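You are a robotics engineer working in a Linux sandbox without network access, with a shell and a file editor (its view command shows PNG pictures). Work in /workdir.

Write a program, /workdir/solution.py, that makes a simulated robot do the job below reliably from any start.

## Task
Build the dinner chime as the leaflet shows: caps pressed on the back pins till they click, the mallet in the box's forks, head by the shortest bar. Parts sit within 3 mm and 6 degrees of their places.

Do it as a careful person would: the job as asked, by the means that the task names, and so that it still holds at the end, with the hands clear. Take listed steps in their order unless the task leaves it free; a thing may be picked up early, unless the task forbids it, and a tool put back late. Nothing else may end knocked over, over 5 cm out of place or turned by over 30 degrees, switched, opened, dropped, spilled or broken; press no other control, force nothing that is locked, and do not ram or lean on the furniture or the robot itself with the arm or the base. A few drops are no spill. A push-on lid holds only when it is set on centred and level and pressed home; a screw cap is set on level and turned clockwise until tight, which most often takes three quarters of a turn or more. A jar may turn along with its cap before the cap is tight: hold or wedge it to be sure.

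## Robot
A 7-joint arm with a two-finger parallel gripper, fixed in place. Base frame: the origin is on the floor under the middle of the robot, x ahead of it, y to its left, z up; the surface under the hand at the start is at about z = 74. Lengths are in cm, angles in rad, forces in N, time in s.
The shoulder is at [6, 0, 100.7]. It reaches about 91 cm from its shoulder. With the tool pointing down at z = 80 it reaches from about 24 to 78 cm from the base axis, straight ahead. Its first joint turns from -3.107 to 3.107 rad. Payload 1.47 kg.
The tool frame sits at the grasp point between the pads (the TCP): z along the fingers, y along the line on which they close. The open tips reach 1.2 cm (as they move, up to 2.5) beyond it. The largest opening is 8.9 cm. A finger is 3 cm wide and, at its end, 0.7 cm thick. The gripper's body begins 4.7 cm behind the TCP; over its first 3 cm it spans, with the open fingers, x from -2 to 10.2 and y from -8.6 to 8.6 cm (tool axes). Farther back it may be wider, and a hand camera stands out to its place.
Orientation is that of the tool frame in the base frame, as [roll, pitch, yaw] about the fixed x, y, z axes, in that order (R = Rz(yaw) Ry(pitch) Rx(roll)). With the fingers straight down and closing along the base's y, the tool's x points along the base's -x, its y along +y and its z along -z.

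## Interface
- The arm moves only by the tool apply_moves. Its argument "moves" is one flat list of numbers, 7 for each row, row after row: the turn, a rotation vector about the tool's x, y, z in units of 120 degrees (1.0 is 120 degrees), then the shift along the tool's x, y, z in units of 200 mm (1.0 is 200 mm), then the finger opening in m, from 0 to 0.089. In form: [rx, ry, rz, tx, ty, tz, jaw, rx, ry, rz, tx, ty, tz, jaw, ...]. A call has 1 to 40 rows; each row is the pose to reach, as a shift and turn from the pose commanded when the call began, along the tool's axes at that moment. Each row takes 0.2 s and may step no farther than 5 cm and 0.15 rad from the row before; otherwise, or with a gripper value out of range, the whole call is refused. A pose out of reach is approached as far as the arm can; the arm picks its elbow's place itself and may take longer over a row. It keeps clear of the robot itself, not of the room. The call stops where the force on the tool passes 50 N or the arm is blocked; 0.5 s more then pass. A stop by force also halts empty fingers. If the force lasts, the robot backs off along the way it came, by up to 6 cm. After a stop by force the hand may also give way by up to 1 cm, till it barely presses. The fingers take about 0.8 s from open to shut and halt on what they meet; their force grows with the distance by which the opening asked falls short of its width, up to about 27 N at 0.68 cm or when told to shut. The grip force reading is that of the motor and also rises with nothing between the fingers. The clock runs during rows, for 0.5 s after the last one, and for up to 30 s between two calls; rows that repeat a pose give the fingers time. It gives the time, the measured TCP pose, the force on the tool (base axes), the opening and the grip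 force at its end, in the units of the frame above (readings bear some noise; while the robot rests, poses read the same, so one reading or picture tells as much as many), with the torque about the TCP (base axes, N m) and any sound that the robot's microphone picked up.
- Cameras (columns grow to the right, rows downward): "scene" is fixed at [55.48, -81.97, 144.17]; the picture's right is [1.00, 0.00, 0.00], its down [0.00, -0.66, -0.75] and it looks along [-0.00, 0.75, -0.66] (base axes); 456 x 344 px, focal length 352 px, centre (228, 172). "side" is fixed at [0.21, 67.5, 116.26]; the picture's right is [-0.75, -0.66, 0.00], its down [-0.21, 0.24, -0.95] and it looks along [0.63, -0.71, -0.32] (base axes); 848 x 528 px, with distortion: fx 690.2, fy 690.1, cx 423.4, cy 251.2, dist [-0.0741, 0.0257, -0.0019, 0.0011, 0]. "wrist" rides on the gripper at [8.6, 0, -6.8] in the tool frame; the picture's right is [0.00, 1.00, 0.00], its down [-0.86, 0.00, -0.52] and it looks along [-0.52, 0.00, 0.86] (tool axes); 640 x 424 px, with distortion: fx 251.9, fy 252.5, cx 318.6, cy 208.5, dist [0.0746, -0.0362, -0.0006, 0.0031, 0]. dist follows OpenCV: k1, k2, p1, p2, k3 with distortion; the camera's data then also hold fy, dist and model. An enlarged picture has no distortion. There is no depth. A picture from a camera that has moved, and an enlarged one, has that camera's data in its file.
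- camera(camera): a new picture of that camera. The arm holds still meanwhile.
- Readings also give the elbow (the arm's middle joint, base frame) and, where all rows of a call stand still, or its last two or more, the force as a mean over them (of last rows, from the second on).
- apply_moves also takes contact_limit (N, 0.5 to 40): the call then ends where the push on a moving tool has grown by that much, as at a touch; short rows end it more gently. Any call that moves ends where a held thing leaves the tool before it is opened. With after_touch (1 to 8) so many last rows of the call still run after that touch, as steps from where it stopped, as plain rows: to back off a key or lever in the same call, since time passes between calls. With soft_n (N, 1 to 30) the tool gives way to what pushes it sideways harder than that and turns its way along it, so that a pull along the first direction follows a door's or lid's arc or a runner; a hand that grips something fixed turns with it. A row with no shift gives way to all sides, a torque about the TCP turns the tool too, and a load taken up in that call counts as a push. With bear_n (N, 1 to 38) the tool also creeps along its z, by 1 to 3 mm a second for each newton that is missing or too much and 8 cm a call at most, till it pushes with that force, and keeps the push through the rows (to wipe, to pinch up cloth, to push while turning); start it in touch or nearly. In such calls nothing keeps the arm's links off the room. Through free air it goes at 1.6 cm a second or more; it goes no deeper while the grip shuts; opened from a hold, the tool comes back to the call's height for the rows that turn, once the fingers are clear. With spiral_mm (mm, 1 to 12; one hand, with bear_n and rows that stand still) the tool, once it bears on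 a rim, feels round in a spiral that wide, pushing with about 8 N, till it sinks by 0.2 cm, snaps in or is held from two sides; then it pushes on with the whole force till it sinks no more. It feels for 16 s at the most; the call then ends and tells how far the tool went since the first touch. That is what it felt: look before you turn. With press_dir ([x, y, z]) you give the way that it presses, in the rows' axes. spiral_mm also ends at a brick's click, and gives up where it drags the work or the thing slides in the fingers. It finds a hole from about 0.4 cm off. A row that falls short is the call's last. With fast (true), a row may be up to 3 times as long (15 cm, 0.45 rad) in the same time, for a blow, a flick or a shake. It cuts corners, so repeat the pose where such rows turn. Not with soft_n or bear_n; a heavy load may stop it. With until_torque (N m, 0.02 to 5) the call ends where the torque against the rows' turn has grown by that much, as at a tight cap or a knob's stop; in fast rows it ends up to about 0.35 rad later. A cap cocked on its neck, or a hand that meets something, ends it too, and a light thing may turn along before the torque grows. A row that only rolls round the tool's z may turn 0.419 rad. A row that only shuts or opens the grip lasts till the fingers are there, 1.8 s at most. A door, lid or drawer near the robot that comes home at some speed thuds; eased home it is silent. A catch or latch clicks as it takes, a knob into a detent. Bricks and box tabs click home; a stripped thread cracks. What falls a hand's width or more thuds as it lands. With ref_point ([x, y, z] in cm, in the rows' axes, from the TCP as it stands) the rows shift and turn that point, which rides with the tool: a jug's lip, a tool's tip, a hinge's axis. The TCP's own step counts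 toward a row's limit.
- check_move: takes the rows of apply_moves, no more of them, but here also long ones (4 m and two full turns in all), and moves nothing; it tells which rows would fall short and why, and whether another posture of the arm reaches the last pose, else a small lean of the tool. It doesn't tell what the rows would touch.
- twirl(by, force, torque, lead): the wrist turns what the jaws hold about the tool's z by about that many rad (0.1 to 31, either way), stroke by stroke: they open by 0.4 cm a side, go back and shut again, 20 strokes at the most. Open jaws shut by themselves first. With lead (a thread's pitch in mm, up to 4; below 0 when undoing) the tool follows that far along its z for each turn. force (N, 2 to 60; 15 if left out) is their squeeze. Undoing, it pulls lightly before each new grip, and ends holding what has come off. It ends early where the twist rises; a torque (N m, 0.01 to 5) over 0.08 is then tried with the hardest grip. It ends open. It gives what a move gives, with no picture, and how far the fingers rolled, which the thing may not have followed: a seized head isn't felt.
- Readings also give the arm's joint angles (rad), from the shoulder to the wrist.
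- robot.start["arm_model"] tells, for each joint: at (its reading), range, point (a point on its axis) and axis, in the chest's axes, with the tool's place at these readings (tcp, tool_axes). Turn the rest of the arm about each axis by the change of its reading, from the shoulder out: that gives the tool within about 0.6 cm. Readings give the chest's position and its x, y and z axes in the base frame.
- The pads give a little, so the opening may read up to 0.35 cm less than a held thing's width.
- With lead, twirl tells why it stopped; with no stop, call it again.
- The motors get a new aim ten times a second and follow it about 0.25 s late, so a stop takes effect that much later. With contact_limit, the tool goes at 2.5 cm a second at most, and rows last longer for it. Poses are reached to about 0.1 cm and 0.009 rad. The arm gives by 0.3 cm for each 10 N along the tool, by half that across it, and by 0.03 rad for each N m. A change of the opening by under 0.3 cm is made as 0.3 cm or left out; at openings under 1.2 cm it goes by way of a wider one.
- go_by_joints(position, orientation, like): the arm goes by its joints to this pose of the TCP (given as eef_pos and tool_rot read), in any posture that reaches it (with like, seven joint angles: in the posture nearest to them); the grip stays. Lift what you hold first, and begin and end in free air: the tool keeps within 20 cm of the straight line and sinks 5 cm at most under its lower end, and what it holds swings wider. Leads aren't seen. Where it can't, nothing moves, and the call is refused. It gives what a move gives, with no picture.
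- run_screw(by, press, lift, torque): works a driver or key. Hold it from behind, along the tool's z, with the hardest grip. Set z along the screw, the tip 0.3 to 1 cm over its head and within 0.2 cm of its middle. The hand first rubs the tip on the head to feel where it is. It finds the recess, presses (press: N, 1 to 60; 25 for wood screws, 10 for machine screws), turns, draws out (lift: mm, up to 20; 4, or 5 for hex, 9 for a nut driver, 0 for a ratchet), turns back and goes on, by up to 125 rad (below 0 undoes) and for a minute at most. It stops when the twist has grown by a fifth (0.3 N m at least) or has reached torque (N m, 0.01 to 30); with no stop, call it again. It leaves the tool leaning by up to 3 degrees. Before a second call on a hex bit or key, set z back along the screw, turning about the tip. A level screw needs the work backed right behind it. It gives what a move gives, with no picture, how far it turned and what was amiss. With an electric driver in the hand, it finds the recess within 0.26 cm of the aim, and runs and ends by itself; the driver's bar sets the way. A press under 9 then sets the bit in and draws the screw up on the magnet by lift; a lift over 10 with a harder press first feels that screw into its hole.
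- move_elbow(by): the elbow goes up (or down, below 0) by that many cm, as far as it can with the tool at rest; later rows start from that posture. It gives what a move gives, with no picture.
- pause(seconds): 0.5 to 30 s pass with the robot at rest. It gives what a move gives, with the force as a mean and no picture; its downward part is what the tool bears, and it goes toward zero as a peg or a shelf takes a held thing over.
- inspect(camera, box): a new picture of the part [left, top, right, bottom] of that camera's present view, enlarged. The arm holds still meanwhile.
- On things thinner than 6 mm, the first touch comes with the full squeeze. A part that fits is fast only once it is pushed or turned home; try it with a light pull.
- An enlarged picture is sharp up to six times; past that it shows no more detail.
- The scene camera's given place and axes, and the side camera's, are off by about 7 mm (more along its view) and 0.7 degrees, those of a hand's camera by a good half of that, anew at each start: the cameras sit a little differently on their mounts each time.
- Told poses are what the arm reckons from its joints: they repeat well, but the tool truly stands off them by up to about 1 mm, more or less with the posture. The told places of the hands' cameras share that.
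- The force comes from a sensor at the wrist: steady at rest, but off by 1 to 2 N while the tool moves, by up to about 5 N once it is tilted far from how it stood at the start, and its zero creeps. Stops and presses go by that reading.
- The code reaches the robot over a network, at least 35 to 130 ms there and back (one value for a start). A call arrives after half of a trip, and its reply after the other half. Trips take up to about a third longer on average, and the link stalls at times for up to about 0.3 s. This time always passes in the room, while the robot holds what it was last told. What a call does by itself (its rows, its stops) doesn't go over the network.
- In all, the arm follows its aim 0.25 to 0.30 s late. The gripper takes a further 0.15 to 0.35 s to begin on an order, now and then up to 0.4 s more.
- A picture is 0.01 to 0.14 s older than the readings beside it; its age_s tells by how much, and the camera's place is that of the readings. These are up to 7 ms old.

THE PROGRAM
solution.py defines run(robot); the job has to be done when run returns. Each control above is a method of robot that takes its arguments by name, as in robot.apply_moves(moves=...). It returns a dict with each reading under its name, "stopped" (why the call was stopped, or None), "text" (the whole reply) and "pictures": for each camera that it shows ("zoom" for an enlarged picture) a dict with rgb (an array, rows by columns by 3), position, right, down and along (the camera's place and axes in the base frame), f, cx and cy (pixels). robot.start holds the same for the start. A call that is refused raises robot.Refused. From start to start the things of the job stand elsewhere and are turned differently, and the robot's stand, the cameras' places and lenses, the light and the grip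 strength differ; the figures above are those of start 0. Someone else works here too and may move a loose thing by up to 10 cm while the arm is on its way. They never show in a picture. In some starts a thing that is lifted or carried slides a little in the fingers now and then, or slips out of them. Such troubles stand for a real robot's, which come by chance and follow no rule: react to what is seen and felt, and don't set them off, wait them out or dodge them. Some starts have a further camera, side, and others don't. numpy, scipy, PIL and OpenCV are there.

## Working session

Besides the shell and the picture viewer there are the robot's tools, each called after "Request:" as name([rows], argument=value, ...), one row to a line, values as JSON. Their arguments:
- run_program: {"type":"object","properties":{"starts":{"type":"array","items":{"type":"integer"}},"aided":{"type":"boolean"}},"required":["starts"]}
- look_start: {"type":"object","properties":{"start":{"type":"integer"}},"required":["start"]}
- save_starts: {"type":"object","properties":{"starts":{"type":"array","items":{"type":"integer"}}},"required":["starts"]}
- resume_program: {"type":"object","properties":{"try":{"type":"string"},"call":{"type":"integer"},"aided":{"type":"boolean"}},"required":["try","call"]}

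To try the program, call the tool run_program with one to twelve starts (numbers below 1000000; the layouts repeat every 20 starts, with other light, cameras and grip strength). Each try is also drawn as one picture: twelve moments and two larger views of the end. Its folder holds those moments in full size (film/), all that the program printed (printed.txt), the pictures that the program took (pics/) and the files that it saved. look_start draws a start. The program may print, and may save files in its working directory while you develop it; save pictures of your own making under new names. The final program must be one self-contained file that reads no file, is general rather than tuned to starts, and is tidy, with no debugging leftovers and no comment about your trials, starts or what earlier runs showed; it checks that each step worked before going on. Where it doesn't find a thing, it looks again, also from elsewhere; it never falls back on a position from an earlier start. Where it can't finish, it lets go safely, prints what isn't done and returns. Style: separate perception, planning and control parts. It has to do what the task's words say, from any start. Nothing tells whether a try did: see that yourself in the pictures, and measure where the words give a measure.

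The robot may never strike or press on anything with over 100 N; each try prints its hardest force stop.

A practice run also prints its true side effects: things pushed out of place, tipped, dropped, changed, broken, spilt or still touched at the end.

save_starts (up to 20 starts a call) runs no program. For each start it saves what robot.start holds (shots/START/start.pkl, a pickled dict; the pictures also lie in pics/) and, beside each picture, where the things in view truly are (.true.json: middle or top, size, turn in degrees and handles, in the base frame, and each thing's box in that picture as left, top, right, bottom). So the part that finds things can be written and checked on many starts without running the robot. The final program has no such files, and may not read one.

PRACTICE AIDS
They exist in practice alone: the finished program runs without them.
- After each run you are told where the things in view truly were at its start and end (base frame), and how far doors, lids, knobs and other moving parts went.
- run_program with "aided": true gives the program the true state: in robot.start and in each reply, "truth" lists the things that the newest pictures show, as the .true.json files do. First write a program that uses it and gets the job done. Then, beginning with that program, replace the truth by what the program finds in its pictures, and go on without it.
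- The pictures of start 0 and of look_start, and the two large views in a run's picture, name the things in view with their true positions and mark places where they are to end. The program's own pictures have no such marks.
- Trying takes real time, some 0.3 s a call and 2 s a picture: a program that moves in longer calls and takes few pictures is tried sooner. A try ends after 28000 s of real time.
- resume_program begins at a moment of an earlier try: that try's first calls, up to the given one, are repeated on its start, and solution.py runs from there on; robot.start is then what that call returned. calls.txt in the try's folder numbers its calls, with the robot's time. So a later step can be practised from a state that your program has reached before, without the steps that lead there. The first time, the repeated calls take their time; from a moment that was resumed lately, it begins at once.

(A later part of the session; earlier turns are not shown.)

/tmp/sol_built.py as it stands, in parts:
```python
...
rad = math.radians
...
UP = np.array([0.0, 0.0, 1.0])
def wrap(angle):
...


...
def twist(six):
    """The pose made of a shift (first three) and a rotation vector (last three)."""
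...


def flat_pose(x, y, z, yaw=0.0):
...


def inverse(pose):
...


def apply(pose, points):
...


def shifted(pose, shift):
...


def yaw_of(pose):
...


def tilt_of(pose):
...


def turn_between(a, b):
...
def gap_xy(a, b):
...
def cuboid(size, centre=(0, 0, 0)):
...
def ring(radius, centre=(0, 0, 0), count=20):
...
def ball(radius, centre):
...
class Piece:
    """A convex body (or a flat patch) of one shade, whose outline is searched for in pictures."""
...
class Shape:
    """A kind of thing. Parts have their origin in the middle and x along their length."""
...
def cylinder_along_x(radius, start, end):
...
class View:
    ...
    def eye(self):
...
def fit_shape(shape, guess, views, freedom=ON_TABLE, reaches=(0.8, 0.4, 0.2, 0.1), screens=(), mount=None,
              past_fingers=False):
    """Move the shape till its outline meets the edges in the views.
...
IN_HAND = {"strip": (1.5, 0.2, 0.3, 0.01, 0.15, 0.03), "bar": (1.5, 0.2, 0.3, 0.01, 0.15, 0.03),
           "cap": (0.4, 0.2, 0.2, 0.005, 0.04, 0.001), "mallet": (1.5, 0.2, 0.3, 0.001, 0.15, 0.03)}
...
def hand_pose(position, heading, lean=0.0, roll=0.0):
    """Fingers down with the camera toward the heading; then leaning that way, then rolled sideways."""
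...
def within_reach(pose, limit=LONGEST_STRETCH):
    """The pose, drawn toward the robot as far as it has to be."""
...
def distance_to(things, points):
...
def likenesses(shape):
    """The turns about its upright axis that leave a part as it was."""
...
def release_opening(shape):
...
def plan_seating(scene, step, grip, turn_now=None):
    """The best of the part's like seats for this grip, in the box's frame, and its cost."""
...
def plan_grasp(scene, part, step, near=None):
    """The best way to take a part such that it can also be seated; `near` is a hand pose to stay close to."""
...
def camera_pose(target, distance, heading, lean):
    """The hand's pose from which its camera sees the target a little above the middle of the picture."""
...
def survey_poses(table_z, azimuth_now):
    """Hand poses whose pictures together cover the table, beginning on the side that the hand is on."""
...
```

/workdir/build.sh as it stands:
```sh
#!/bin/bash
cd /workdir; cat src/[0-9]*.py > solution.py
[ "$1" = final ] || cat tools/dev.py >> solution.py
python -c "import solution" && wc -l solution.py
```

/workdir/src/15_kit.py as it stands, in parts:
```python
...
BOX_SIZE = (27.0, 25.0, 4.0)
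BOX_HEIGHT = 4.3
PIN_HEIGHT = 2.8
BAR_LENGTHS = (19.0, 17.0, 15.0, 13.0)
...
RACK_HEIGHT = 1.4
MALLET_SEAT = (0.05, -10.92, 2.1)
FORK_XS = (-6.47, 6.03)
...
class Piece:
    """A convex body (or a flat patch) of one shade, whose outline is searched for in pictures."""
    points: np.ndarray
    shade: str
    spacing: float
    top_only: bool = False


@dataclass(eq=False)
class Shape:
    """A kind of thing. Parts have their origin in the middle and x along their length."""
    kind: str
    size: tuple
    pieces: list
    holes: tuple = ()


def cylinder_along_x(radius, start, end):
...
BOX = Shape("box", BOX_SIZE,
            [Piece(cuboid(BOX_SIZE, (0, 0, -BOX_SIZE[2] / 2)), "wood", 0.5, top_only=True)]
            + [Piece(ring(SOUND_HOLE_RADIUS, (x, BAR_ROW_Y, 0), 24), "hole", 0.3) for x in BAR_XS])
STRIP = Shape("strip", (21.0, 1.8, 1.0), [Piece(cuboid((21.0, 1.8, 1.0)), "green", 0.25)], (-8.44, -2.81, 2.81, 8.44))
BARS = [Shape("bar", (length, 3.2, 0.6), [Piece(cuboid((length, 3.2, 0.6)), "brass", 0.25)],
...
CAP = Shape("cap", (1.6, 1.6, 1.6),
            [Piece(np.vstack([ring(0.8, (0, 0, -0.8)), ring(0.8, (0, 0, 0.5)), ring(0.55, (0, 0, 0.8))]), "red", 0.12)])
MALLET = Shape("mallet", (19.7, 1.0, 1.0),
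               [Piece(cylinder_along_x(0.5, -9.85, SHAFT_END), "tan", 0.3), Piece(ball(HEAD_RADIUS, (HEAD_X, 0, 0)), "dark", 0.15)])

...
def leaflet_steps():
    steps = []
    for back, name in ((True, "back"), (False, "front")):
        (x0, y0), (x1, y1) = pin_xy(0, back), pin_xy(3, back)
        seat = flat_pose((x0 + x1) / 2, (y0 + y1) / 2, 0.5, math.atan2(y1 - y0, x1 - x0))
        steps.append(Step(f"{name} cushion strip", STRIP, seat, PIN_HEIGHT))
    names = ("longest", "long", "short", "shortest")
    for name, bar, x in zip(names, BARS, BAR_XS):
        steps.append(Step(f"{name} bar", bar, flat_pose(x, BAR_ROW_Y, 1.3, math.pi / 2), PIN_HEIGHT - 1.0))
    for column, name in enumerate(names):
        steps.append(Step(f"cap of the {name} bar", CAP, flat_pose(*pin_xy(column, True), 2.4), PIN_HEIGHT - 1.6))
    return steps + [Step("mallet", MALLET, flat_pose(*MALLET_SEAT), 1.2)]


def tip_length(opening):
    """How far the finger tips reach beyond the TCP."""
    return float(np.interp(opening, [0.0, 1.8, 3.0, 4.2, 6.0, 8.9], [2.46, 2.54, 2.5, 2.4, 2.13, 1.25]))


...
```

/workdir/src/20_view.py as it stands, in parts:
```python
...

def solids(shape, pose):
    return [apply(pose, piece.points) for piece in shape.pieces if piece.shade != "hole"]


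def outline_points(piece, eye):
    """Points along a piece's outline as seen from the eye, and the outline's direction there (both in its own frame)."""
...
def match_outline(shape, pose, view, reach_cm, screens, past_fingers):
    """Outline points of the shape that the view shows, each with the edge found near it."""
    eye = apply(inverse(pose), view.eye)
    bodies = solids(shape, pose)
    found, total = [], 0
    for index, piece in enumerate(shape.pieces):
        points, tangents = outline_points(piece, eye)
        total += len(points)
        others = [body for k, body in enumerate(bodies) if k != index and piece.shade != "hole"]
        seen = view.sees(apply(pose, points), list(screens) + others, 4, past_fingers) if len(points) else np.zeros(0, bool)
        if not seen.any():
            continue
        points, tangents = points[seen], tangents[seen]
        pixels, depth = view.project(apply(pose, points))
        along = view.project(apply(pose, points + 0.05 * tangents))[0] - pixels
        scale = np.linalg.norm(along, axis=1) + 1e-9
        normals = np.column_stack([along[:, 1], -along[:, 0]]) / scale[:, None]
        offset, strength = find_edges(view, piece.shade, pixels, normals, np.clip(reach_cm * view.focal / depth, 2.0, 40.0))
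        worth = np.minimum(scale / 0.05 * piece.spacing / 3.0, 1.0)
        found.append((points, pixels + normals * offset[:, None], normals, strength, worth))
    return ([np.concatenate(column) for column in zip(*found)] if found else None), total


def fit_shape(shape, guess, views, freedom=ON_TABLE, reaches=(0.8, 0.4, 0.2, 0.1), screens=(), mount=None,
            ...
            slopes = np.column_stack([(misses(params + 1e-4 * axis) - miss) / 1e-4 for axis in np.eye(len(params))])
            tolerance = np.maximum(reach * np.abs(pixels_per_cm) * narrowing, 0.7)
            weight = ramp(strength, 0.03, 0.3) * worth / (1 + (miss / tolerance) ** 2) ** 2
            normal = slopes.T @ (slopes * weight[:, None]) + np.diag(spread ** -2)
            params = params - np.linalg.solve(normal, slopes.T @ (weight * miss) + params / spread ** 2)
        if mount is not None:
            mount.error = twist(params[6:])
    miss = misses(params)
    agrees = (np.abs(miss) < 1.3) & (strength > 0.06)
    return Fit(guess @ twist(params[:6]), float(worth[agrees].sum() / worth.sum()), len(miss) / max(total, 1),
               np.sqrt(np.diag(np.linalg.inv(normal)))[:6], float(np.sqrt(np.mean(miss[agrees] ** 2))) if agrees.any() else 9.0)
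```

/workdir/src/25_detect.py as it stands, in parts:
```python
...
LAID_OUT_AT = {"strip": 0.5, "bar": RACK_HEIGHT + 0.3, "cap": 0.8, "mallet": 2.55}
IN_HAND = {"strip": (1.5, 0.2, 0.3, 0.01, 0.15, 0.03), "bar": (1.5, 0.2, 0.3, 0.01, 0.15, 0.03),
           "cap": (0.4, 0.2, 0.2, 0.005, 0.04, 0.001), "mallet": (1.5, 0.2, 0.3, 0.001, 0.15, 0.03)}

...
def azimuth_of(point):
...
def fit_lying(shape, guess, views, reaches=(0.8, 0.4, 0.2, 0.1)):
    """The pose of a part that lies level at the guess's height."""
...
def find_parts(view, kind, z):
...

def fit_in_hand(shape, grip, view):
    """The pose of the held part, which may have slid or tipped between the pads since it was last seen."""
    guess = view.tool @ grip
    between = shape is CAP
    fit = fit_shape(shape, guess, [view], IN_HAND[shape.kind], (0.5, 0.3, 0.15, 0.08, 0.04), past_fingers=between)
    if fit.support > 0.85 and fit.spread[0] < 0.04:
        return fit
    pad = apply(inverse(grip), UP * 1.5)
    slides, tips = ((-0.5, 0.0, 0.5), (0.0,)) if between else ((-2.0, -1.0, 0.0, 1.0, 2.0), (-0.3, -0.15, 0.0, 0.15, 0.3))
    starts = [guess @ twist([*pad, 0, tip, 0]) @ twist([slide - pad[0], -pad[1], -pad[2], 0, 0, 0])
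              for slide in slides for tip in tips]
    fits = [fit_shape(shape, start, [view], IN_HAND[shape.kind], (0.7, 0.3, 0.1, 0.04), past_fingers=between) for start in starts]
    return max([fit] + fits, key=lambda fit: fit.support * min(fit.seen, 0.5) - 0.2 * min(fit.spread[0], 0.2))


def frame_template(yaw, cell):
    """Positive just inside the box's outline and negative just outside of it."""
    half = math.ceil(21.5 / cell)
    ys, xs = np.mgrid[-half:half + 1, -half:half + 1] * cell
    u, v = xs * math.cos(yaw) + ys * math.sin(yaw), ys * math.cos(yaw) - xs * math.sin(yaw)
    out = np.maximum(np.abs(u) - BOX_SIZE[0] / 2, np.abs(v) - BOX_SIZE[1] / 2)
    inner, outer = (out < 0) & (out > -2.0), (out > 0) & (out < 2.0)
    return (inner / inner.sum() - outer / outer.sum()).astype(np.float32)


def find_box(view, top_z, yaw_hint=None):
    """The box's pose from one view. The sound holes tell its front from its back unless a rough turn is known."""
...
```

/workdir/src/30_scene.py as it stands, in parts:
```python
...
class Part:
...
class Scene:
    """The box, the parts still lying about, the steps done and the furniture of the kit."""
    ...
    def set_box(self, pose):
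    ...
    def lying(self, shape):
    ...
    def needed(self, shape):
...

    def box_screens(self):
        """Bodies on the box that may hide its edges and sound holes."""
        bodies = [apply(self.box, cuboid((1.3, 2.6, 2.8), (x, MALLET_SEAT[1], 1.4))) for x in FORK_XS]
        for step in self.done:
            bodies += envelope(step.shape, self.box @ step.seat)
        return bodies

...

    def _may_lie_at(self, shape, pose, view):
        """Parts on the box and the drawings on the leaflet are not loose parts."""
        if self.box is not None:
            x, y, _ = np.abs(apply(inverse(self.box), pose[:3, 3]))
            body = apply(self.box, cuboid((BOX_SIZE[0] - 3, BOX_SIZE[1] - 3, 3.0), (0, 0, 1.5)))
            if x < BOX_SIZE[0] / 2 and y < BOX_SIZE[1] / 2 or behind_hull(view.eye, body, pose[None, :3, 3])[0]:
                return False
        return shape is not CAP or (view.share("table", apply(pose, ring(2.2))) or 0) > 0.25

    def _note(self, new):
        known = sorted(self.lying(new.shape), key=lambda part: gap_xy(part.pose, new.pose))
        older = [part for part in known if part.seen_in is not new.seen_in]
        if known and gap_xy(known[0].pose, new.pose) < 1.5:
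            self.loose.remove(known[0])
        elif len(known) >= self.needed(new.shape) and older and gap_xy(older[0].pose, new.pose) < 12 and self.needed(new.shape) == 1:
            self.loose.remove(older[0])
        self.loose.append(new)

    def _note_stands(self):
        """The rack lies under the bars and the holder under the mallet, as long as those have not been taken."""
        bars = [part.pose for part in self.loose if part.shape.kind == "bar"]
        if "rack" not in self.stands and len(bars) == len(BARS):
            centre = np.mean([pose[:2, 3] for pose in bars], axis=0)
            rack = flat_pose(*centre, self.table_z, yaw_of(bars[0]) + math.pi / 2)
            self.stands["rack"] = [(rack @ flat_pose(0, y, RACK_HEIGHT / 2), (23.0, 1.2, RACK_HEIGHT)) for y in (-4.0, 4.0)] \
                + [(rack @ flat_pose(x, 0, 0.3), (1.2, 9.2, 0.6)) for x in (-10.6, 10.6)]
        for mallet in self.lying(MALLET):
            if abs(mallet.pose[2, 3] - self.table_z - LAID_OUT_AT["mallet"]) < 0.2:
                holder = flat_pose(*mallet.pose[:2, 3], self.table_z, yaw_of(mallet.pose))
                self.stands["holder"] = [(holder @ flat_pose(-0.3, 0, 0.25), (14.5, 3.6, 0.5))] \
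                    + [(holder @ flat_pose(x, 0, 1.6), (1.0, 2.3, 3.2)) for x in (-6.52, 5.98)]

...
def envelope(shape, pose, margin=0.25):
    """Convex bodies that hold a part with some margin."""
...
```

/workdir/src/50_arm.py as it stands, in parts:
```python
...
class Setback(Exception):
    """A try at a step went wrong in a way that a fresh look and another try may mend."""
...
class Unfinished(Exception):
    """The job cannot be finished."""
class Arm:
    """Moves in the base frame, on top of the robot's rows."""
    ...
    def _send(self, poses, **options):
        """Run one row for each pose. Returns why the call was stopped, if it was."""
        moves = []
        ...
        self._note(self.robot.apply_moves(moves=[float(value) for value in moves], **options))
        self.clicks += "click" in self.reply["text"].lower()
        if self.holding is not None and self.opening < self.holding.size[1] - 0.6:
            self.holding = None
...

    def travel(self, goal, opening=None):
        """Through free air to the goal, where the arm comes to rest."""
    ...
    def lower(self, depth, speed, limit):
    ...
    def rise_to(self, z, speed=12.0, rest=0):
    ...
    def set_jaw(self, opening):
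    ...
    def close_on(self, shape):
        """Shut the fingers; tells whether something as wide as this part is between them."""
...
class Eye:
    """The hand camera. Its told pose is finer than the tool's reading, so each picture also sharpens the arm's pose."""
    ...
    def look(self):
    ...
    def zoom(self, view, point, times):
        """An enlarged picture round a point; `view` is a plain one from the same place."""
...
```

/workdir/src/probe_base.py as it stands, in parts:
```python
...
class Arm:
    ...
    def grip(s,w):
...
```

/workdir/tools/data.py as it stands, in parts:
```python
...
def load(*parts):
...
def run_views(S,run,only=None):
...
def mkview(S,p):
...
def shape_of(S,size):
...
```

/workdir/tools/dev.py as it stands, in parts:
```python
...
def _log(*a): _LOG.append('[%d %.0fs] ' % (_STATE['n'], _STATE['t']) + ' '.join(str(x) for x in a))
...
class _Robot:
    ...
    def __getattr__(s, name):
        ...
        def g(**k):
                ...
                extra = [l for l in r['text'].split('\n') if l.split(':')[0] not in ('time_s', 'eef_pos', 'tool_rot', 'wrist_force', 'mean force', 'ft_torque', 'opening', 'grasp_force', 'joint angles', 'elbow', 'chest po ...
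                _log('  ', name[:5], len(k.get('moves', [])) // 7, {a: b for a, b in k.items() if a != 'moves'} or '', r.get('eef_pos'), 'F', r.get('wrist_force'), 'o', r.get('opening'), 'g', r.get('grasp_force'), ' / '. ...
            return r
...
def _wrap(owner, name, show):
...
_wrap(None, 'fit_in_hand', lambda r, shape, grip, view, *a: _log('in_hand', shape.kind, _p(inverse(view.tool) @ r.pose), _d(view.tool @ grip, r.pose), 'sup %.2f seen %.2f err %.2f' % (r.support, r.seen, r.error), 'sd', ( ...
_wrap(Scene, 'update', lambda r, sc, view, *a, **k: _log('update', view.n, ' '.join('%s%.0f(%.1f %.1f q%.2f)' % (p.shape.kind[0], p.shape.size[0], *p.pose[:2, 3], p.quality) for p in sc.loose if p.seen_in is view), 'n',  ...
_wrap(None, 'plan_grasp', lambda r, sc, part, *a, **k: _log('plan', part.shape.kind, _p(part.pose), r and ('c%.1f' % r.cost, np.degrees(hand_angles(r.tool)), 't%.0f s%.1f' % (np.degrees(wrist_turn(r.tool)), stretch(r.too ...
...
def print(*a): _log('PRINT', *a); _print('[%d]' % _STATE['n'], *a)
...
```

View /workdir/viz/a.png

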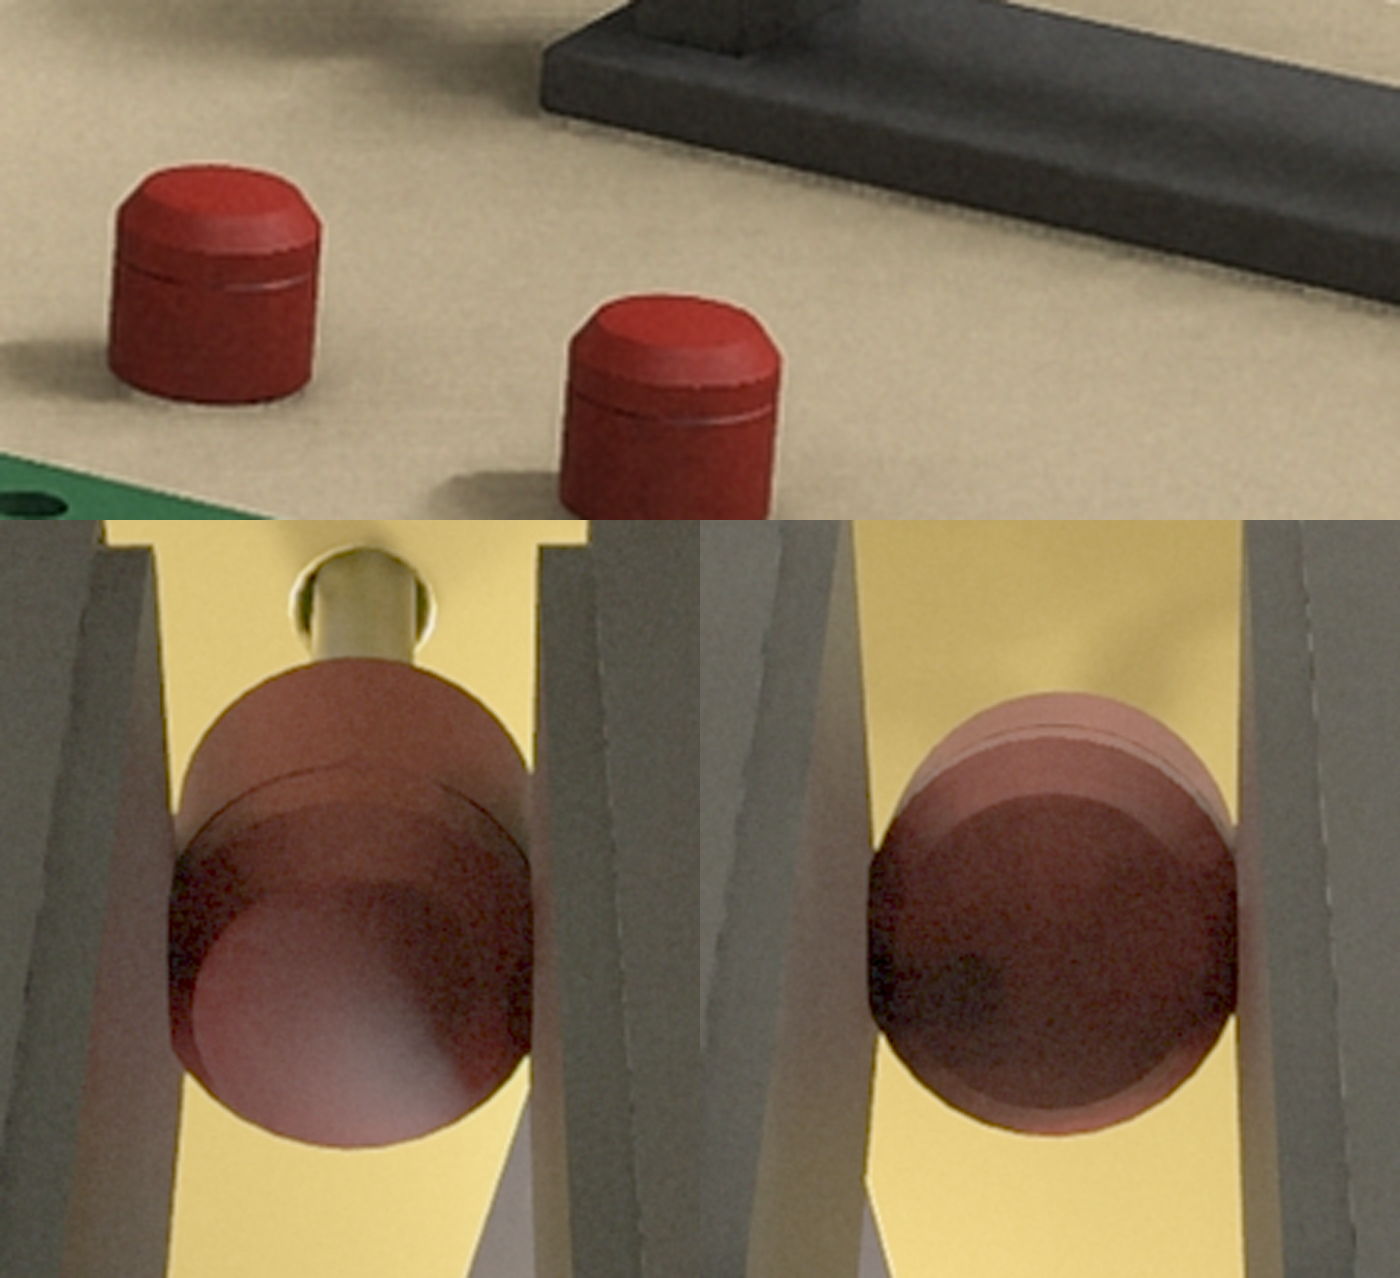

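```bash
cd /workdir; cat > /tmp/cal.py <<'E'
import sys; sys.path.insert(0,'/workdir/tools')
from data import *; from draw import *
S=load(); np.set_printoptions(precision=2,suppress=True,linewidth=170)
D=[]
for run in ('008_start0','008_start23','008_start28'):
    P=run_views(S,run,lambda p:p['holding']); last=None
    for p in P:
        key=len(p['done'])
        if key!=last: g=p['grip'].copy(); g=S.shifted(g,p['tool'][:3,:3].T@np.array([0,0,-(p['table_z']-74.0)])); last=key
        sh=shape_of(S,p['holding'])
        if (sh is S.CAP)==p['zoom']: D.append((sh,mkview(S,p),g))
def test(kind,make):
    R=[]
    for sh,v,g in D:
        if sh.kind!=kind: continue
        f=S.fit_shape(make(sh),v.tool@g,[v],S.IN_HAND[kind],(0.5,0.3,0.15,0.08,0.04),past_fingers=kind=='cap')
        t=S.inverse(v.tool@g)@f.pose; R.append([*t[:3,3],*np.degrees(S.turn_between(np.eye(4),t)),f.support,f.error])
    R=np.array(R); return 'mean',R.mean(0),'sd',R.std(0)
for w in (1.8,1.77,1.74): print('strip',w,*test('strip',lambda sh:S.Shape('strip',sh.size,[S.Piece(S.cuboid((21,w,1.0)),'green',.25)])))
for w in (3.2,3.18): print('bar',w,*test('bar',lambda sh:S.Shape('bar',sh.size,[S.Piece(S.cuboid((sh.size[0],w,.6)),'brass',.25)])))
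for r,h,rb in ((.55,.5,.8),(.6,.5,.8),(.6,.55,.8),(.6,.5,.78),(.64,.5,.8)): print('cap',r,h,rb,*test('cap',lambda sh:S.Shape('cap',sh.size,[S.Piece(np.vstack([S.ring(rb,(0,0,-.8),32),S.ring(.8,(0,0,h),32),S.ring(r,(0,0,.8),32)]),'red',.12)])))
for r,R in ((.5,1.35),(.55,1.35),(.55,1.38),(.55,1.4)): print('mallet',r,R,*test('mallet',lambda sh:S.Shape('mallet',sh.size,[S.Piece(S.cylinder_along_x(r,-9.85,7.2),'tan',.3),S.Piece(S.ball(R,(9.85-R,0,0)),'dark',.15)])))
E
python /tmp/cal.py
```

```text
strip 1.8 mean [ 0.08  0.06 -0.15 -0.01  0.82  0.01  0.97  0.45] sd [0.11 0.03 0.08 0.01 0.62 0.25 0.02 0.11]
strip 1.77 mean [ 0.07  0.06 -0.05 -0.01  0.44  0.02  0.99  0.35] sd [0.08 0.02 0.05 0.01 0.51 0.19 0.01 0.08]
strip 1.74 mean [ 0.06  0.06  0.05 -0.01  0.07  0.01  0.99  0.26] sd [0.05 0.02 0.05 0.01 0.39 0.17 0.01 0.04]
bar 3.2 mean [-0.02  0.06  0.09 -0.01 -0.12  0.03  0.96  0.32] sd [0.07 0.02 0.03 0.07 0.26 0.14 0.04 0.05]
bar 3.18 mean [-0.02  0.06  0.13  0.   -0.32  0.01  0.97  0.33] sd [0.07 0.02 0.03 0.07 0.27 0.13 0.04 0.06]
cap 0.55 0.5 0.8 mean [-0.08  0.05 -0.05  0.02 -0.78 -0.    0.76  0.47] sd [0.07 0.02 0.04 0.02 2.83 0.   0.05 0.06]
cap 0.6 0.5 0.8 mean [-0.06  0.05 -0.03  0.02  0.24 -0.    0.77  0.51] sd [0.07 0.02 0.05 0.03 2.58 0.   0.05 0.07]
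cap 0.6 0.55 0.8 mean [-0.13  0.06 -0.18  0.02 -0.51 -0.    0.79  0.52] sd [0.08 0.02 0.06 0.02 2.18 0.   0.04 0.05]
cap 0.6 0.5 0.78 mean [-0.    0.05  0.05  0.   -1.17 -0.    0.69  0.57] sd [0.08 0.02 0.05 0.02 0.71 0.   0.03 0.06]
cap 0.64 0.5 0.8 mean [-0.09  0.06 -0.09  0.01  0.25 -0.    0.67  0.6 ] sd [0.08 0.02 0.08 0.02 2.5  0.   0.06 0.06]
mallet 0.5 1.35 mean [ 0.04  0.05  0.21 -0.   -0.83  0.09  0.78  0.47] sd [0.05 0.02 0.16 0.   0.98 0.17 0.1  0.06]
mallet 0.55 1.35 mean [ 0.04  0.06  0.23 -0.   -0.73 -0.03  0.95  0.4 ] sd [0.05 0.02 0.07 0.   0.74 0.05 0.02 0.05]
mallet 0.55 1.38 mean [ 0.04  0.06  0.16 -0.    0.07 -0.02  0.96  0.4 ] sd [0.06 0.02 0.09 0.   0.94 0.07 0.02 0.06]
mallet 0.55 1.4 mean [ 0.04  0.07  0.12 -0.    0.68 -0.02  0.96  0.4 ] sd [0.06 0.02 0.1  0.   1.05 0.08 0.03 0.07]
```

```bash
cd /workdir; python - <<'E'
def sub(p,*pairs):
    s=open(p).read()
    for a,b in pairs:
        assert a in s,(p,a)
        s=s.replace(a,b)
    open(p,'w').write(s)
sub('src/15_kit.py',
('BOX_HEIGHT = 4.3','BOX_HEIGHT = 4.4'),('PIN_HEIGHT = 2.8','PIN_HEIGHT = 2.7'),('(0.05, -10.92, 2.1)','(0.05, -10.92, 1.92)'),
('''    top_only: bool = False
''','''    top_only: bool = False
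    layer: int = 0          # hides the pieces of its own layer and of those under it
'''),
('(21.0, 1.8, 1.0), [Piece(cuboid((21.0, 1.8, 1.0))','(21.0, 1.75, 1.0), [Piece(cuboid((21.0, 1.75, 1.0))'),
('ring(0.55, (0, 0, 0.8))','ring(0.6, (0, 0, 0.8))'),
('(19.7, 1.0, 1.0)','(19.7, 1.1, 1.1)'),('cylinder_along_x(0.5,','cylinder_along_x(0.55,'),
('True), 2.4), PIN_HEIGHT - 1.6))','True), 2.6), PIN_HEIGHT - 1.8))'),
('flat_pose(*MALLET_SEAT), 1.2)]','flat_pose(*MALLET_SEAT), 1.25)]'),
('"wood", 0.5, top_only=True)]','"wood", 0.5, top_only=True, layer=-1)]'),
('''def tip_length''','''def assembly(steps):
    """The box with the parts of these steps on it, as one shape."""
    layers = {"strip": 1, "bar": 2, "cap": 3, "mallet": 3}
    parts = [Piece(apply(step.seat, piece.points), piece.shade, 3 * piece.spacing, layer=layers[step.shape.kind])
             for step in steps for piece in step.shape.pieces]
    return Shape("box", BOX_SIZE, BOX.pieces + parts)


def tip_length'''))
sub('src/20_view.py',
('''def solids(shape, pose):
    return [apply(pose, piece.points) for piece in shape.pieces if piece.shade != "hole"]


''',''),
('''    bodies = solids(shape, pose)
    found, total = [], 0
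    for index, piece in enumerate(shape.pieces):''','''    found, total = [], 0
    for piece in shape.pieces:'''),
('''[body for k, body in enumerate(bodies) if k != index and piece.shade != "hole"]''',
'''[apply(pose, other.points) for other in shape.pieces
                  if other is not piece and other.shade != "hole" and other.layer >= piece.layer]'''))
s=open('src/25_detect.py').read()
a=s.index('def fit_in_hand'); b=s.index('def frame_template')
s=s[:a]+'''def fit_in_hand(shape, grip, view):
    """The pose of the held part. It is taken to be as high and as level as before unless the view says otherwise."""
    guess, between = view.tool @ grip, shape is CAP
    fine = (0.5, 0.3, 0.15, 0.08, 0.04)
    kept = fit_shape(shape, guess, [view], np.multiply(IN_HAND[shape.kind], (1, 1, 0.02, 0.2, 0.01, 1)), fine, past_fingers=between)
    free = fit_shape(shape, kept.pose, [view], IN_HAND[shape.kind], fine, past_fingers=between)

    def merit(fit):
        return fit.support * min(fit.seen / 0.5, 1.0) - 0.3 * fit.error - min(fit.spread[0], 0.2)

    if merit(free) < (0.5 if between else 0.75):
        pad = apply(inverse(grip), UP * 1.5)
        slides, tips = ((-0.5, 0.0, 0.5), (-0.3, 0.0, 0.3)) if between else ((-2.0, -1.0, 0.0, 1.0, 2.0), (-0.3, -0.15, 0.0, 0.15, 0.3))
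        starts = [guess @ twist([*pad, 0, tip, 0]) @ twist([slide - pad[0], -pad[1], -pad[2], 0, 0, 0])
                  for slide in slides for tip in tips]
        fits = [fit_shape(shape, start, [view], IN_HAND[shape.kind], (0.7, 0.3, 0.1, 0.04), past_fingers=between) for start in starts]
        free = max([free] + fits, key=merit)
    return free if merit(free) > merit(kept) + (0.15 if between else 0.06) else kept


'''+s[b:]
s=s.replace('"cap": (0.4, 0.2, 0.2, 0.005, 0.04, 0.001)','"cap": (0.4, 0.2, 0.2, 0.005, 0.1, 0.001)')
open('src/25_detect.py','w').write(s)

s=open('src/30_scene.py').read()
a=s.index('    def box_screens'); b=s.index('    def _may_lie_at')
s=s[:a]+'''    def fork_screens(self, box):
        return [apply(box, cuboid((1.3, 2.6, 2.8), (x, MALLET_SEAT[1], 1.4))) for x in FORK_XS]

    def fit_box(self, guess, view, screens, reaches):
        return fit_shape(assembly(self.done), guess, [view], (0.5, 0.5, 0.01, 0.001, 0.001, 0.03), reaches,
                         self.fork_screens(guess) + list(screens))

    def follow_box(self, view, screens=()):
        """Sharpen the box's pose from a view, or find where it has gone; tells whether the view shows it well."""
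        fit = self.fit_box(self.box, view, screens, (0.6, 0.3, 0.15, 0.08))
        if fit.support < 0.75 or max(fit.spread[:2]) > 0.1:
            found = find_box(view, self.top_z, yaw_of(self.box))
            if found is None:
                return False
            fit = self.fit_box(found.pose, view, screens, (1.0, 0.6, 0.3, 0.15, 0.08))
            if fit.support < 0.75 or max(fit.spread[:2]) > 0.1:
                return False
        self.set_box(fit.pose)
        return True

    def update(self, view):
        """Take over what a view shows of the loose parts: where they lie now, and which are gone."""
        for kind in {step.shape.kind for step in self.wanted if step not in self.done}:
            for shape, fit in find_parts(view, kind, self.table_z + LAID_OUT_AT[kind]):
                if self.needed(shape) and self._may_lie_at(shape, fit.pose, view):
                    self._note(Part(shape, fit.pose, fit.support * min(fit.seen, 0.8), view))
        box = [apply(self.box, cuboid((28.0, 26.0, 8.0), (0, 0, -0.5)))]
        for part in [part for part in self.loose if part.seen_in is not view]:
            spine = apply(part.pose, np.linspace(-0.4, 0.4, 9)[:, None] * [part.shape.size[0], 0, 0])
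            share = view.share(part.shape.pieces[0].shade, spine, box)
            if share is not None and share < 0.15 and np.linalg.norm(part.pose[:3, 3] - view.eye) < 45:
                self.loose.remove(part)
        self._note_stands()

    def follow(self, part, view):
        """Sharpen a part's pose from a near view; tells whether it is still there."""
        if part.seen_in is not view:
            fit = fit_lying(part.shape, part.pose, [view])
            if fit.support > 0.8 and fit.seen > 0.3 and fit.spread[0] < 0.1:
                part.pose, part.seen_in = fit.pose, view
        return part.seen_in is view

'''+s[b:]
a=s.index('    def _note(self'); b=s.index('    def _note_stands')
s=s[:a]+'''    def _note(self, new):
        """A sighting sharpens the known part at that place; one elsewhere has to be clear or wanted to count."""
        known = sorted(self.lying(new.shape), key=lambda part: gap_xy(part.pose, new.pose))
        if known and gap_xy(known[0].pose, new.pose) < 1.5:
            if new.quality > min(known[0].quality - 0.1, 0.7):
                known[0].pose, known[0].quality, known[0].seen_in = new.pose, new.quality, new.seen_in
        elif len(known) < self.needed(new.shape):
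            self.loose.append(new)
        elif new.quality > 0.72:
            if known[0].seen_in is not new.seen_in and gap_xy(known[0].pose, new.pose) < 12 and new.shape is not CAP \\
                    and (len(known) == 1 or distance_to([(known[0].pose, new.shape.size)], new.pose[None, :3, 3])[0] < 1.0):
                self.loose.remove(known[0])
            self.loose.append(new)

'''+s[b:]
open('src/30_scene.py','w').write(s)
sub('src/50_arm.py',('''        self.clicks += "click" in self.reply["text"].lower()
''','''        heard = self.reply["text"].lower().partition("heard:")[2].partition("\\n")[0]
        self.clicks += "snap" in heard or "click" in heard
'''))
E
cat > src/60_job.py <<'E'


# ---------------------------------------------------------------------------------------------------------------------
# The job
# ---------------------------------------------------------------------------------------------------------------------

TRANSIT_HEIGHT = 13.0
TOUCH_FORCE = 4.0


class Job:
    def __init__(self, robot):
        self.arm = Arm(robot)
        self.eye = Eye(robot, self.arm)
        self.scene = Scene(leaflet_steps())
        self.grip = None

    @property
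    def transit_z(self):
        return self.scene.table_z + TRANSIT_HEIGHT

    def cross_to(self, goal, opening=None):
        """Up clear of everything, then across to a pose that is at least as high."""
        self.arm.rise_to(self.transit_z)
        self.arm.travel(goal, opening)

    def over(self, tool):
        return within_reach(shifted(tool, UP * max(self.transit_z - tool[2, 3], 0.0)))

    # Getting to know the table

    def survey(self):
        views = []
        for pose in survey_poses(self.scene.table_z, azimuth_of(self.arm.pose[:3, 3])):
            self.cross_to(pose, 8.9)
            views.append(self.eye.look())
        fits = [(find_box(view, self.scene.top_z), view) for view in views]
        fit, view = max((item for item in fits if item[0]), key=lambda item: item[0].support * item[0].seen)
        self.scene.set_box(fit.pose)
        views += self.calibrate(view)
        for view in views:
            self.scene.update(view)

    def calibrate(self, first):
        """Feel the height of the box's top, and fit the camera's mount to views of the box from several sides."""
        scene, views = self.scene, []
        middle = scene.box[:3, 3]
        for turn, lean in ((-80, 10), (0, 22), (80, 0)):
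            self.cross_to(camera_pose(middle, 26.0, azimuth_of(middle) + rad(turn), rad(lean)))
            views.append(self.eye.look())
        then = self.fit_mount(scene.box, [first] + views)
        scene.set_box(then)

        def spot():
            return min((apply(scene.box, (x, y, 0)) for x, y in ((0, -8.0), (0, 10.0), (-11.5, 1.5), (11.5, 1.5))), key=radius_of)

        for _ in range(3):
            self.cross_to(hand_pose(spot() + UP * 7.0, yaw_of(self.arm.pose)), 0.0)
            self.find_box_again(self.eye.look())
            if np.linalg.norm(spot()[:2] - self.arm.pose[:2, 3]) < 0.8:
                break
        if self.arm.lower(7.0, 2.0, 3.0):
            scene.table_z = self.arm.z - tip_length(0.0) - BOX_HEIGHT
            scene.set_box(scene.box)
            self.fit_mount(flat_pose(*then[:2, 3], scene.top_z, yaw_of(then)), [first] + views)
        return views

    def fit_mount(self, box, views):
        return fit_shape(BOX, box, views, (2.0, 2.0, 0.05, 0.002, 0.002, 0.2), (1.5, 1.0, 0.8, 0.5, 0.3, 0.15, 0.1),
                         self.scene.fork_screens(box), self.eye.mount).pose

    def find_box_again(self, view, screens=()):
        """Tells whether the view at hand showed the box; if not, it is looked for from higher up."""
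        if self.scene.follow_box(view, screens):
            return True
        for distance, turn in ((30.0, 0.0), (38.0, 0.7), (38.0, -0.7)):
            middle = self.scene.box[:3, 3]
            self.cross_to(camera_pose(middle, distance, azimuth_of(middle) + turn, rad(22)))
            view = self.eye.look()
            if self.scene.follow_box(view, envelope(self.arm.holding, view.tool @ self.grip) if self.arm.holding else ()):
                return False
        raise Setback("the box is not to be seen")

    # Taking a part

    def choose(self, step):
        for search in (False, True):
            if search:
                for pose in survey_poses(self.scene.table_z, azimuth_of(self.arm.pose[:3, 3])):
                    self.cross_to(pose, 8.9)
                    self.scene.update(self.eye.look())
            options = [(plan_grasp(self.scene, part, step, self.arm.pose), part) for part in self.scene.lying(step.shape)]
            options = [option for option in options if option[0]]
            if options:
                return min(options, key=lambda option: option[0].cost)
        raise Unfinished(f"no part within reach for the {step.name}")

    def fetch(self, step):
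        arm, scene = self.arm, self.scene
        for _ in range(4):
            grasp, part = self.choose(step)
            on_part = inverse(part.pose) @ grasp.tool

            def tool_at(height):
                return shifted(part.pose @ on_part, UP * height)

            def still_there():
                before, view = part.pose, self.eye.look()
                scene.update(view)
                if part in scene.loose and not scene.follow(part, view):
                    scene.loose.remove(part)
                part.pose = min((part.pose @ like for like in likenesses(part.shape)), key=lambda pose: abs(wrap(yaw_of(pose) - yaw_of(before))))
                return part in scene.loose

            self.cross_to(self.over(grasp.tool), grasp.opening + 2.0)
            if not still_there():
                continue
            arm.jaw = grasp.opening
            if arm.slide(tool_at(2.8), 2.5, TOUCH_FORCE + 2, rest=2):
                raise Setback("the hand met something over the part")
            if not still_there():
                continue
            arm.slide(tool_at(2.2), 2.5)
            if arm.slide(tool_at(0.0), 1.5, TOUCH_FORCE) and arm.z > tool_at(0.2)[2, 3]:
                raise Setback("a finger came down on something")
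            if not arm.close_on(step.shape):
                arm.set_jaw(grasp.opening)
                raise Setback("the fingers did not close on the part")
            scene.loose.remove(part)
            self.grip = grasp.grip
            arm.slide(shifted(arm.pose, UP * 2.5), 4.0)
            return
        raise Setback("the part was not where it was seen")

    # Seating it

    def sight(self, step):
        """Look how the part lies in the hand and where the box stands; tells whether the hand could stay put."""
        view = self.eye.look()
        close = self.eye.zoom(view, apply(view.tool, self.grip[:3, 3]), 4.0) if step.shape is CAP else view
        fit = fit_in_hand(step.shape, self.grip, close)
        self.grip = inverse(view.tool) @ fit.pose
        return self.find_box_again(view, envelope(step.shape, fit.pose))

    def seat(self, step):
        arm, scene = self.arm, self.scene

        def tool_at(height):
            return shifted(scene.box @ seat @ inverse(self.grip), UP * height)

        for _ in range(6):
            seat, _ = plan_seating(scene, step, self.grip, arm.turn)
            if seat is None:
                raise Unfinished("no way to seat it")
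            if gap_xy(arm.pose, tool_at(0.0)) > 1.0:
                self.cross_to(self.over(tool_at(0.0)))
                if not self.sight(step) or gap_xy(arm.pose, self.over(tool_at(0.0))) > 2.5:
                    continue
            arm.slide(tool_at(step.entry + 0.6), 3.0, rest=2)
            if not self.sight(step) or gap_xy(arm.pose, tool_at(0.0)) > 1.0:
                continue
            arm.slide(tool_at(step.entry + 0.35), 1.0, rest=1)
            arm.slide(tool_at(-0.2), 1.0, TOUCH_FORCE)
            if arm.z - tool_at(0.0)[2, 3] < step.entry - 0.45:
                break
        else:
            raise Setback("it did not go on")
        if step.shape is CAP:
            clicks = arm.clicks
            for force in (8.0, 12.0, 16.0, 20.0, 25.0):
                arm.slide(shifted(arm.pose, -UP * force * 0.07), 1.0, force)
                if arm.clicks > clicks:
                    break
        arm.set_jaw(release_opening(step.shape))
        arm.rise_to(self.transit_z, 5.0, rest=2)
        scene.done.append(step)
        scene.follow_box(self.eye.look())

    def build(self, step):
        for _ in range(3):
            try:
                self.fetch(step)
                self.seat(step)
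                return
            except Setback as setback:
                print(f"{step.name}: {setback}")
                if self.arm.holding is not None:
                    break
        raise Unfinished(f"the {step.name} could not be seated")

    def run(self):
        self.survey()
        for step in self.scene.wanted:
            self.build(step)
        self.cross_to(camera_pose(self.scene.box[:3, 3], 28.0, azimuth_of(self.scene.box[:3, 3]), rad(22)), 8.9)
        self.scene.follow_box(self.eye.look())


def run(robot):
    job = Job(robot)
    try:
        job.run()
    except (Unfinished, Setback) as reason:
        print("Not done:", reason)
E
python - <<'E'
p='/workdir/tools/dev.py'; s=open(p).read()
s=s.replace("' / '.join(e[:110] for e in extra))","' / '.join(e.replace('the force on the tool changed by as much as was asked', 'TOUCH').split('; the commanded')[0][:150] for e in extra))")
s=s.replace("_wrap(Scene, 'update'","""def _true_in_hand(r, shape, grip, view, *a):
    T = _STATE['truth']
    if T:
        t = min(T, key=lambda t: np.linalg.norm(np.array(t['centre']) - r.pose[:3, 3]))
        _log('   TRUE', t['name'], 'in tool', apply(inverse(view.tool), t['centre']), 'est-true', r.pose[:3, 3] - t['centre'], 'tilt', t['tilt'], 'est %.1f' % np.degrees(tilt_of(r.pose)))
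_wrap(None, 'fit_in_hand', _true_in_hand)
_wrap(Scene, 'update'""")
s=s.replace("lambda r, sc, view, *a, **k: _log('update', view.n, ' '.join('%s%.0f(%.1f %.1f q%.2f)'","lambda r, sc, view, *a, **k: _log('update', view.n, ' '.join('%s%.0f(%.1f %.1f q%.2f)'")
open(p,'w').write(s)
E
./build.sh; cat > /tmp/t1.py <<'E'
import sys; sys.path.insert(0,'/workdir/tools')
from data import *; from draw import *
import time
S=load(); np.set_printoptions(precision=2,suppress=True,linewidth=170)
for run in sys.argv[1:]:
    for p in run_views(S,run,lambda p:p['box'] is not None and not p['zoom']):
        v=mkview(S,p); sc=S.Scene(S.leaflet_steps()); sc.set_box(p['box']); sc.done=[sc.wanted[i] for i in p['done']]
        if np.abs(S.apply(S.inverse(sc.box),v.tool[:3,3])[:2]).max()>13: continue
        scr=S.envelope(shape_of(S,p['holding']),v.tool@p['grip']) if p['holding'] else []
        t0=time.time(); f=sc.fit_box(sc.box,v,scr,(.6,.3,.15,.08))
        print(p['n'],len(sc.done),f.pose[:2,3],'%.2f sup %.2f seen %.2f'%(np.degrees(S.yaw_of(f.pose)),f.support,f.seen),f.spread[:2]*10,'%.2fs'%(time.time()-t0))
E
python /tmp/t1.py 008_start0
```

```text
1397 solution.py
8 0 [64.75 -3.27] -90.08 sup 0.74 seen 0.75 [0.2  0.14] 0.02s
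10 0 [64.  -3.2] -89.93 sup 1.00 seen 0.88 [0.13 0.11] 0.02s
12 0 [63.72 -3.04] -89.60 sup 0.27 seen 0.81 [0.91 0.21] 0.02s
26 0 [64.29 -3.76] -89.99 sup 1.00 seen 0.48 [0.1  0.11] 0.02s
28 0 [64.31 -3.75] -90.04 sup 0.97 seen 0.40 [0.13 0.12] 0.02s
33 1 [64.35 -3.75] -89.94 sup 0.93 seen 0.58 [0.1  0.09] 0.03s
44 1 [64.31 -3.75] -90.14 sup 0.89 seen 0.58 [0.12 0.12] 0.03s
46 1 [64.33 -3.75] -90.03 sup 0.72 seen 0.49 [0.12 0.13] 0.03s
51 2 [64.32 -3.76] -90.03 sup 0.86 seen 0.65 [0.09 0.09] 0.03s
62 2 [64.32 -3.81] -89.86 sup 0.91 seen 0.51 [0.13 0.13] 0.04s
64 2 [64.36 -3.79] -89.97 sup 0.86 seen 0.46 [0.13 0.11] 0.03s
69 3 [64.34 -3.81] -89.86 sup 0.90 seen 0.63 [0.08 0.09] 0.05s
80 3 [64.3  -3.77] -89.93 sup 0.93 seen 0.60 [0.11 0.06] 0.05s
82 3 [64.31 -3.76] -89.94 sup 0.84 seen 0.54 [0.11 0.05] 0.05s
87 4 [64.31 -3.76] -89.94 sup 0.93 seen 0.68 [0.08 0.06] 0.05s
98 4 [64.33 -3.73] -89.85 sup 0.89 seen 0.49 [0.1  0.12] 0.06s
100 4 [64.37 -3.74] -89.88 sup 0.89 seen 0.40 [0.1  0.12] 0.05s
105 5 [64.3  -3.75] -89.84 sup 0.89 seen 0.57 [0.08 0.12] 0.06s
116 5 [64.33 -3.7 ] -89.94 sup 0.85 seen 0.41 [0.12 0.15] 0.06s
118 5 [64.32 -3.69] -90.15 sup 0.83 seen 0.31 [0.12 0.18] 0.06s
123 6 [64.3  -3.73] -89.85 sup 0.81 seen 0.49 [0.1  0.13] 0.07s
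134 6 [64.23 -3.83] -89.67 sup 0.78 seen 0.33 [0.13 0.2 ] 0.07s
137 6 [64.26 -3.83] -89.68 sup 0.77 seen 0.31 [0.14 0.24] 0.07s
144 7 [64.3  -3.81] -89.80 sup 0.79 seen 0.36 [0.13 0.2 ] 0.07s
156 7 [64.27 -3.78] -89.96 sup 0.72 seen 0.38 [0.14 0.19] 0.08s
159 7 [64.31 -3.76] -89.85 sup 0.75 seen 0.35 [0.13 0.16] 0.07s
166 8 [64.31 -3.75] -89.99 sup 0.75 seen 0.42 [0.1  0.16] 0.08s
178 8 [64.31 -3.74] -90.05 sup 0.79 seen 0.44 [0.12 0.12] 0.08s
181 8 [64.31 -3.74] -90.00 sup 0.81 seen 0.38 [0.13 0.15] 0.08s
188 9 [64.33 -3.73] -89.97 sup 0.87 seen 0.44 [0.1  0.13] 0.09s
200 9 [64.27 -3.72] -89.89 sup 0.94 seen 0.37 [0.13 0.08] 0.09s
203 9 [64.29 -3.71] -89.94 sup 0.89 seen 0.31 [0.13 0.07] 0.09s
210 10 [64.27 -3.72] -89.94 sup 0.91 seen 0.36 [0.12 0.07] 0.10s
232 10 [64.42 -3.73] -89.86 sup 0.82 seen 0.41 [0.12 0.14] 0.11s
234 10 [64.46 -3.67] -89.93 sup 0.82 seen 0.28 [0.15 0.14] 0.11s
239 11 [64.39 -3.71] -90.06 sup 0.82 seen 0.49 [0.1  0.09] 0.12s
241 11 [64.3  -3.75] -89.99 sup 0.86 seen 0.74 [0.08 0.1 ] 0.12s
```

```bash
cd /workdir; cat > tools/sub.py <<'E'
def sub(p,*pairs):
    p='/workdir/'+p; s=open(p).read()
    for a,b in pairs:
        assert s.count(a)==1,(p,s.count(a),a)
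        s=s.replace(a,b)
    open(p,'w').write(s)
def between(p,a,b,new):
    p='/workdir/'+p; s=open(p).read(); i=s.index(a); j=len(s) if b is None else s.index(b,i+1)
    open(p,'w').write(s[:i]+new+s[j:])
E
PYTHONPATH=tools python - <<'E'
from sub import *
sub('src/20_view.py',('agrees = (np.abs(miss) < 1.3) &','agrees = (np.abs(miss) < np.maximum(1.3, shape.play * pixels_per_cm)) &'))
sub('src/15_kit.py',('''    holes: tuple = ()
''','''    holes: tuple = ()
    play: float = 0.0       # how far its pieces may be off their places
'''),('BOX.pieces + parts)','BOX.pieces + parts, play=0.12)'))
sub('src/30_scene.py',('''        if fit.support < 0.75 or max(fit.spread[:2]) > 0.1:
            found''','''        if fit.support < 0.72 or max(fit.spread[:2]) > 0.1:
            found'''),('if fit.support < 0.75 or','if fit.support < 0.72 or'))
E
cat > /tmp/t2.py <<'E'
import sys; sys.path.insert(0,'/workdir/tools')
from data import *; from draw import *
import time
S=load(); np.set_printoptions(precision=2,suppress=True,linewidth=170); rng=np.random.default_rng(0)
for run in sys.argv[1:]:
    sup=[];res=[]
    for p in run_views(S,run,lambda p:p['box'] is not None and not p['zoom'] and p['n']>16):
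        v=mkview(S,p); sc=S.Scene(S.leaflet_steps()); sc.set_box(p['box']); sc.done=[sc.wanted[i] for i in p['done']]
        if np.abs(S.apply(S.inverse(sc.box),v.tool[:3,3])[:2]).max()>13: continue
        scr=S.envelope(shape_of(S,p['holding']),v.tool@p['grip']) if p['holding'] else []
        f=sc.fit_box(sc.box,v,scr,(.6,.3,.15,.08)); sup.append(f.support)
        for k in range(2):
            a=rng.uniform(0,6.28); d=rng.uniform(0.7,8); sc.set_box(f.pose@S.flat_pose(d*np.cos(a),d*np.sin(a),0,rng.normal()*0.1))
            ok=sc.follow_box(v,scr); res.append('.' if ok and S.gap_xy(sc.box,f.pose)<.1 else 'X' if ok else '-')
    print(run,np.sort(sup)[:6],np.median(sup),''.join(res))
E
python /tmp/t2.py 008_start0 008_start23 008_start28; ./build.sh
```

```text
008_start0 [0.77 0.79 0.81 0.82 0.83 0.85] 0.9309002655920873 -X--.-------------------------------.-----------------------------..
008_start23 [0.73 0.81 0.81 0.82 0.83 0.85] 0.9262250610884286 -.----.------.------.-------------------------------------------------
008_start28 [0.69 0.72 0.75 0.78 0.78 0.81] 0.9116617184009288 ----------..----------------.-------------------------------.-----..
1398 solution.py
```

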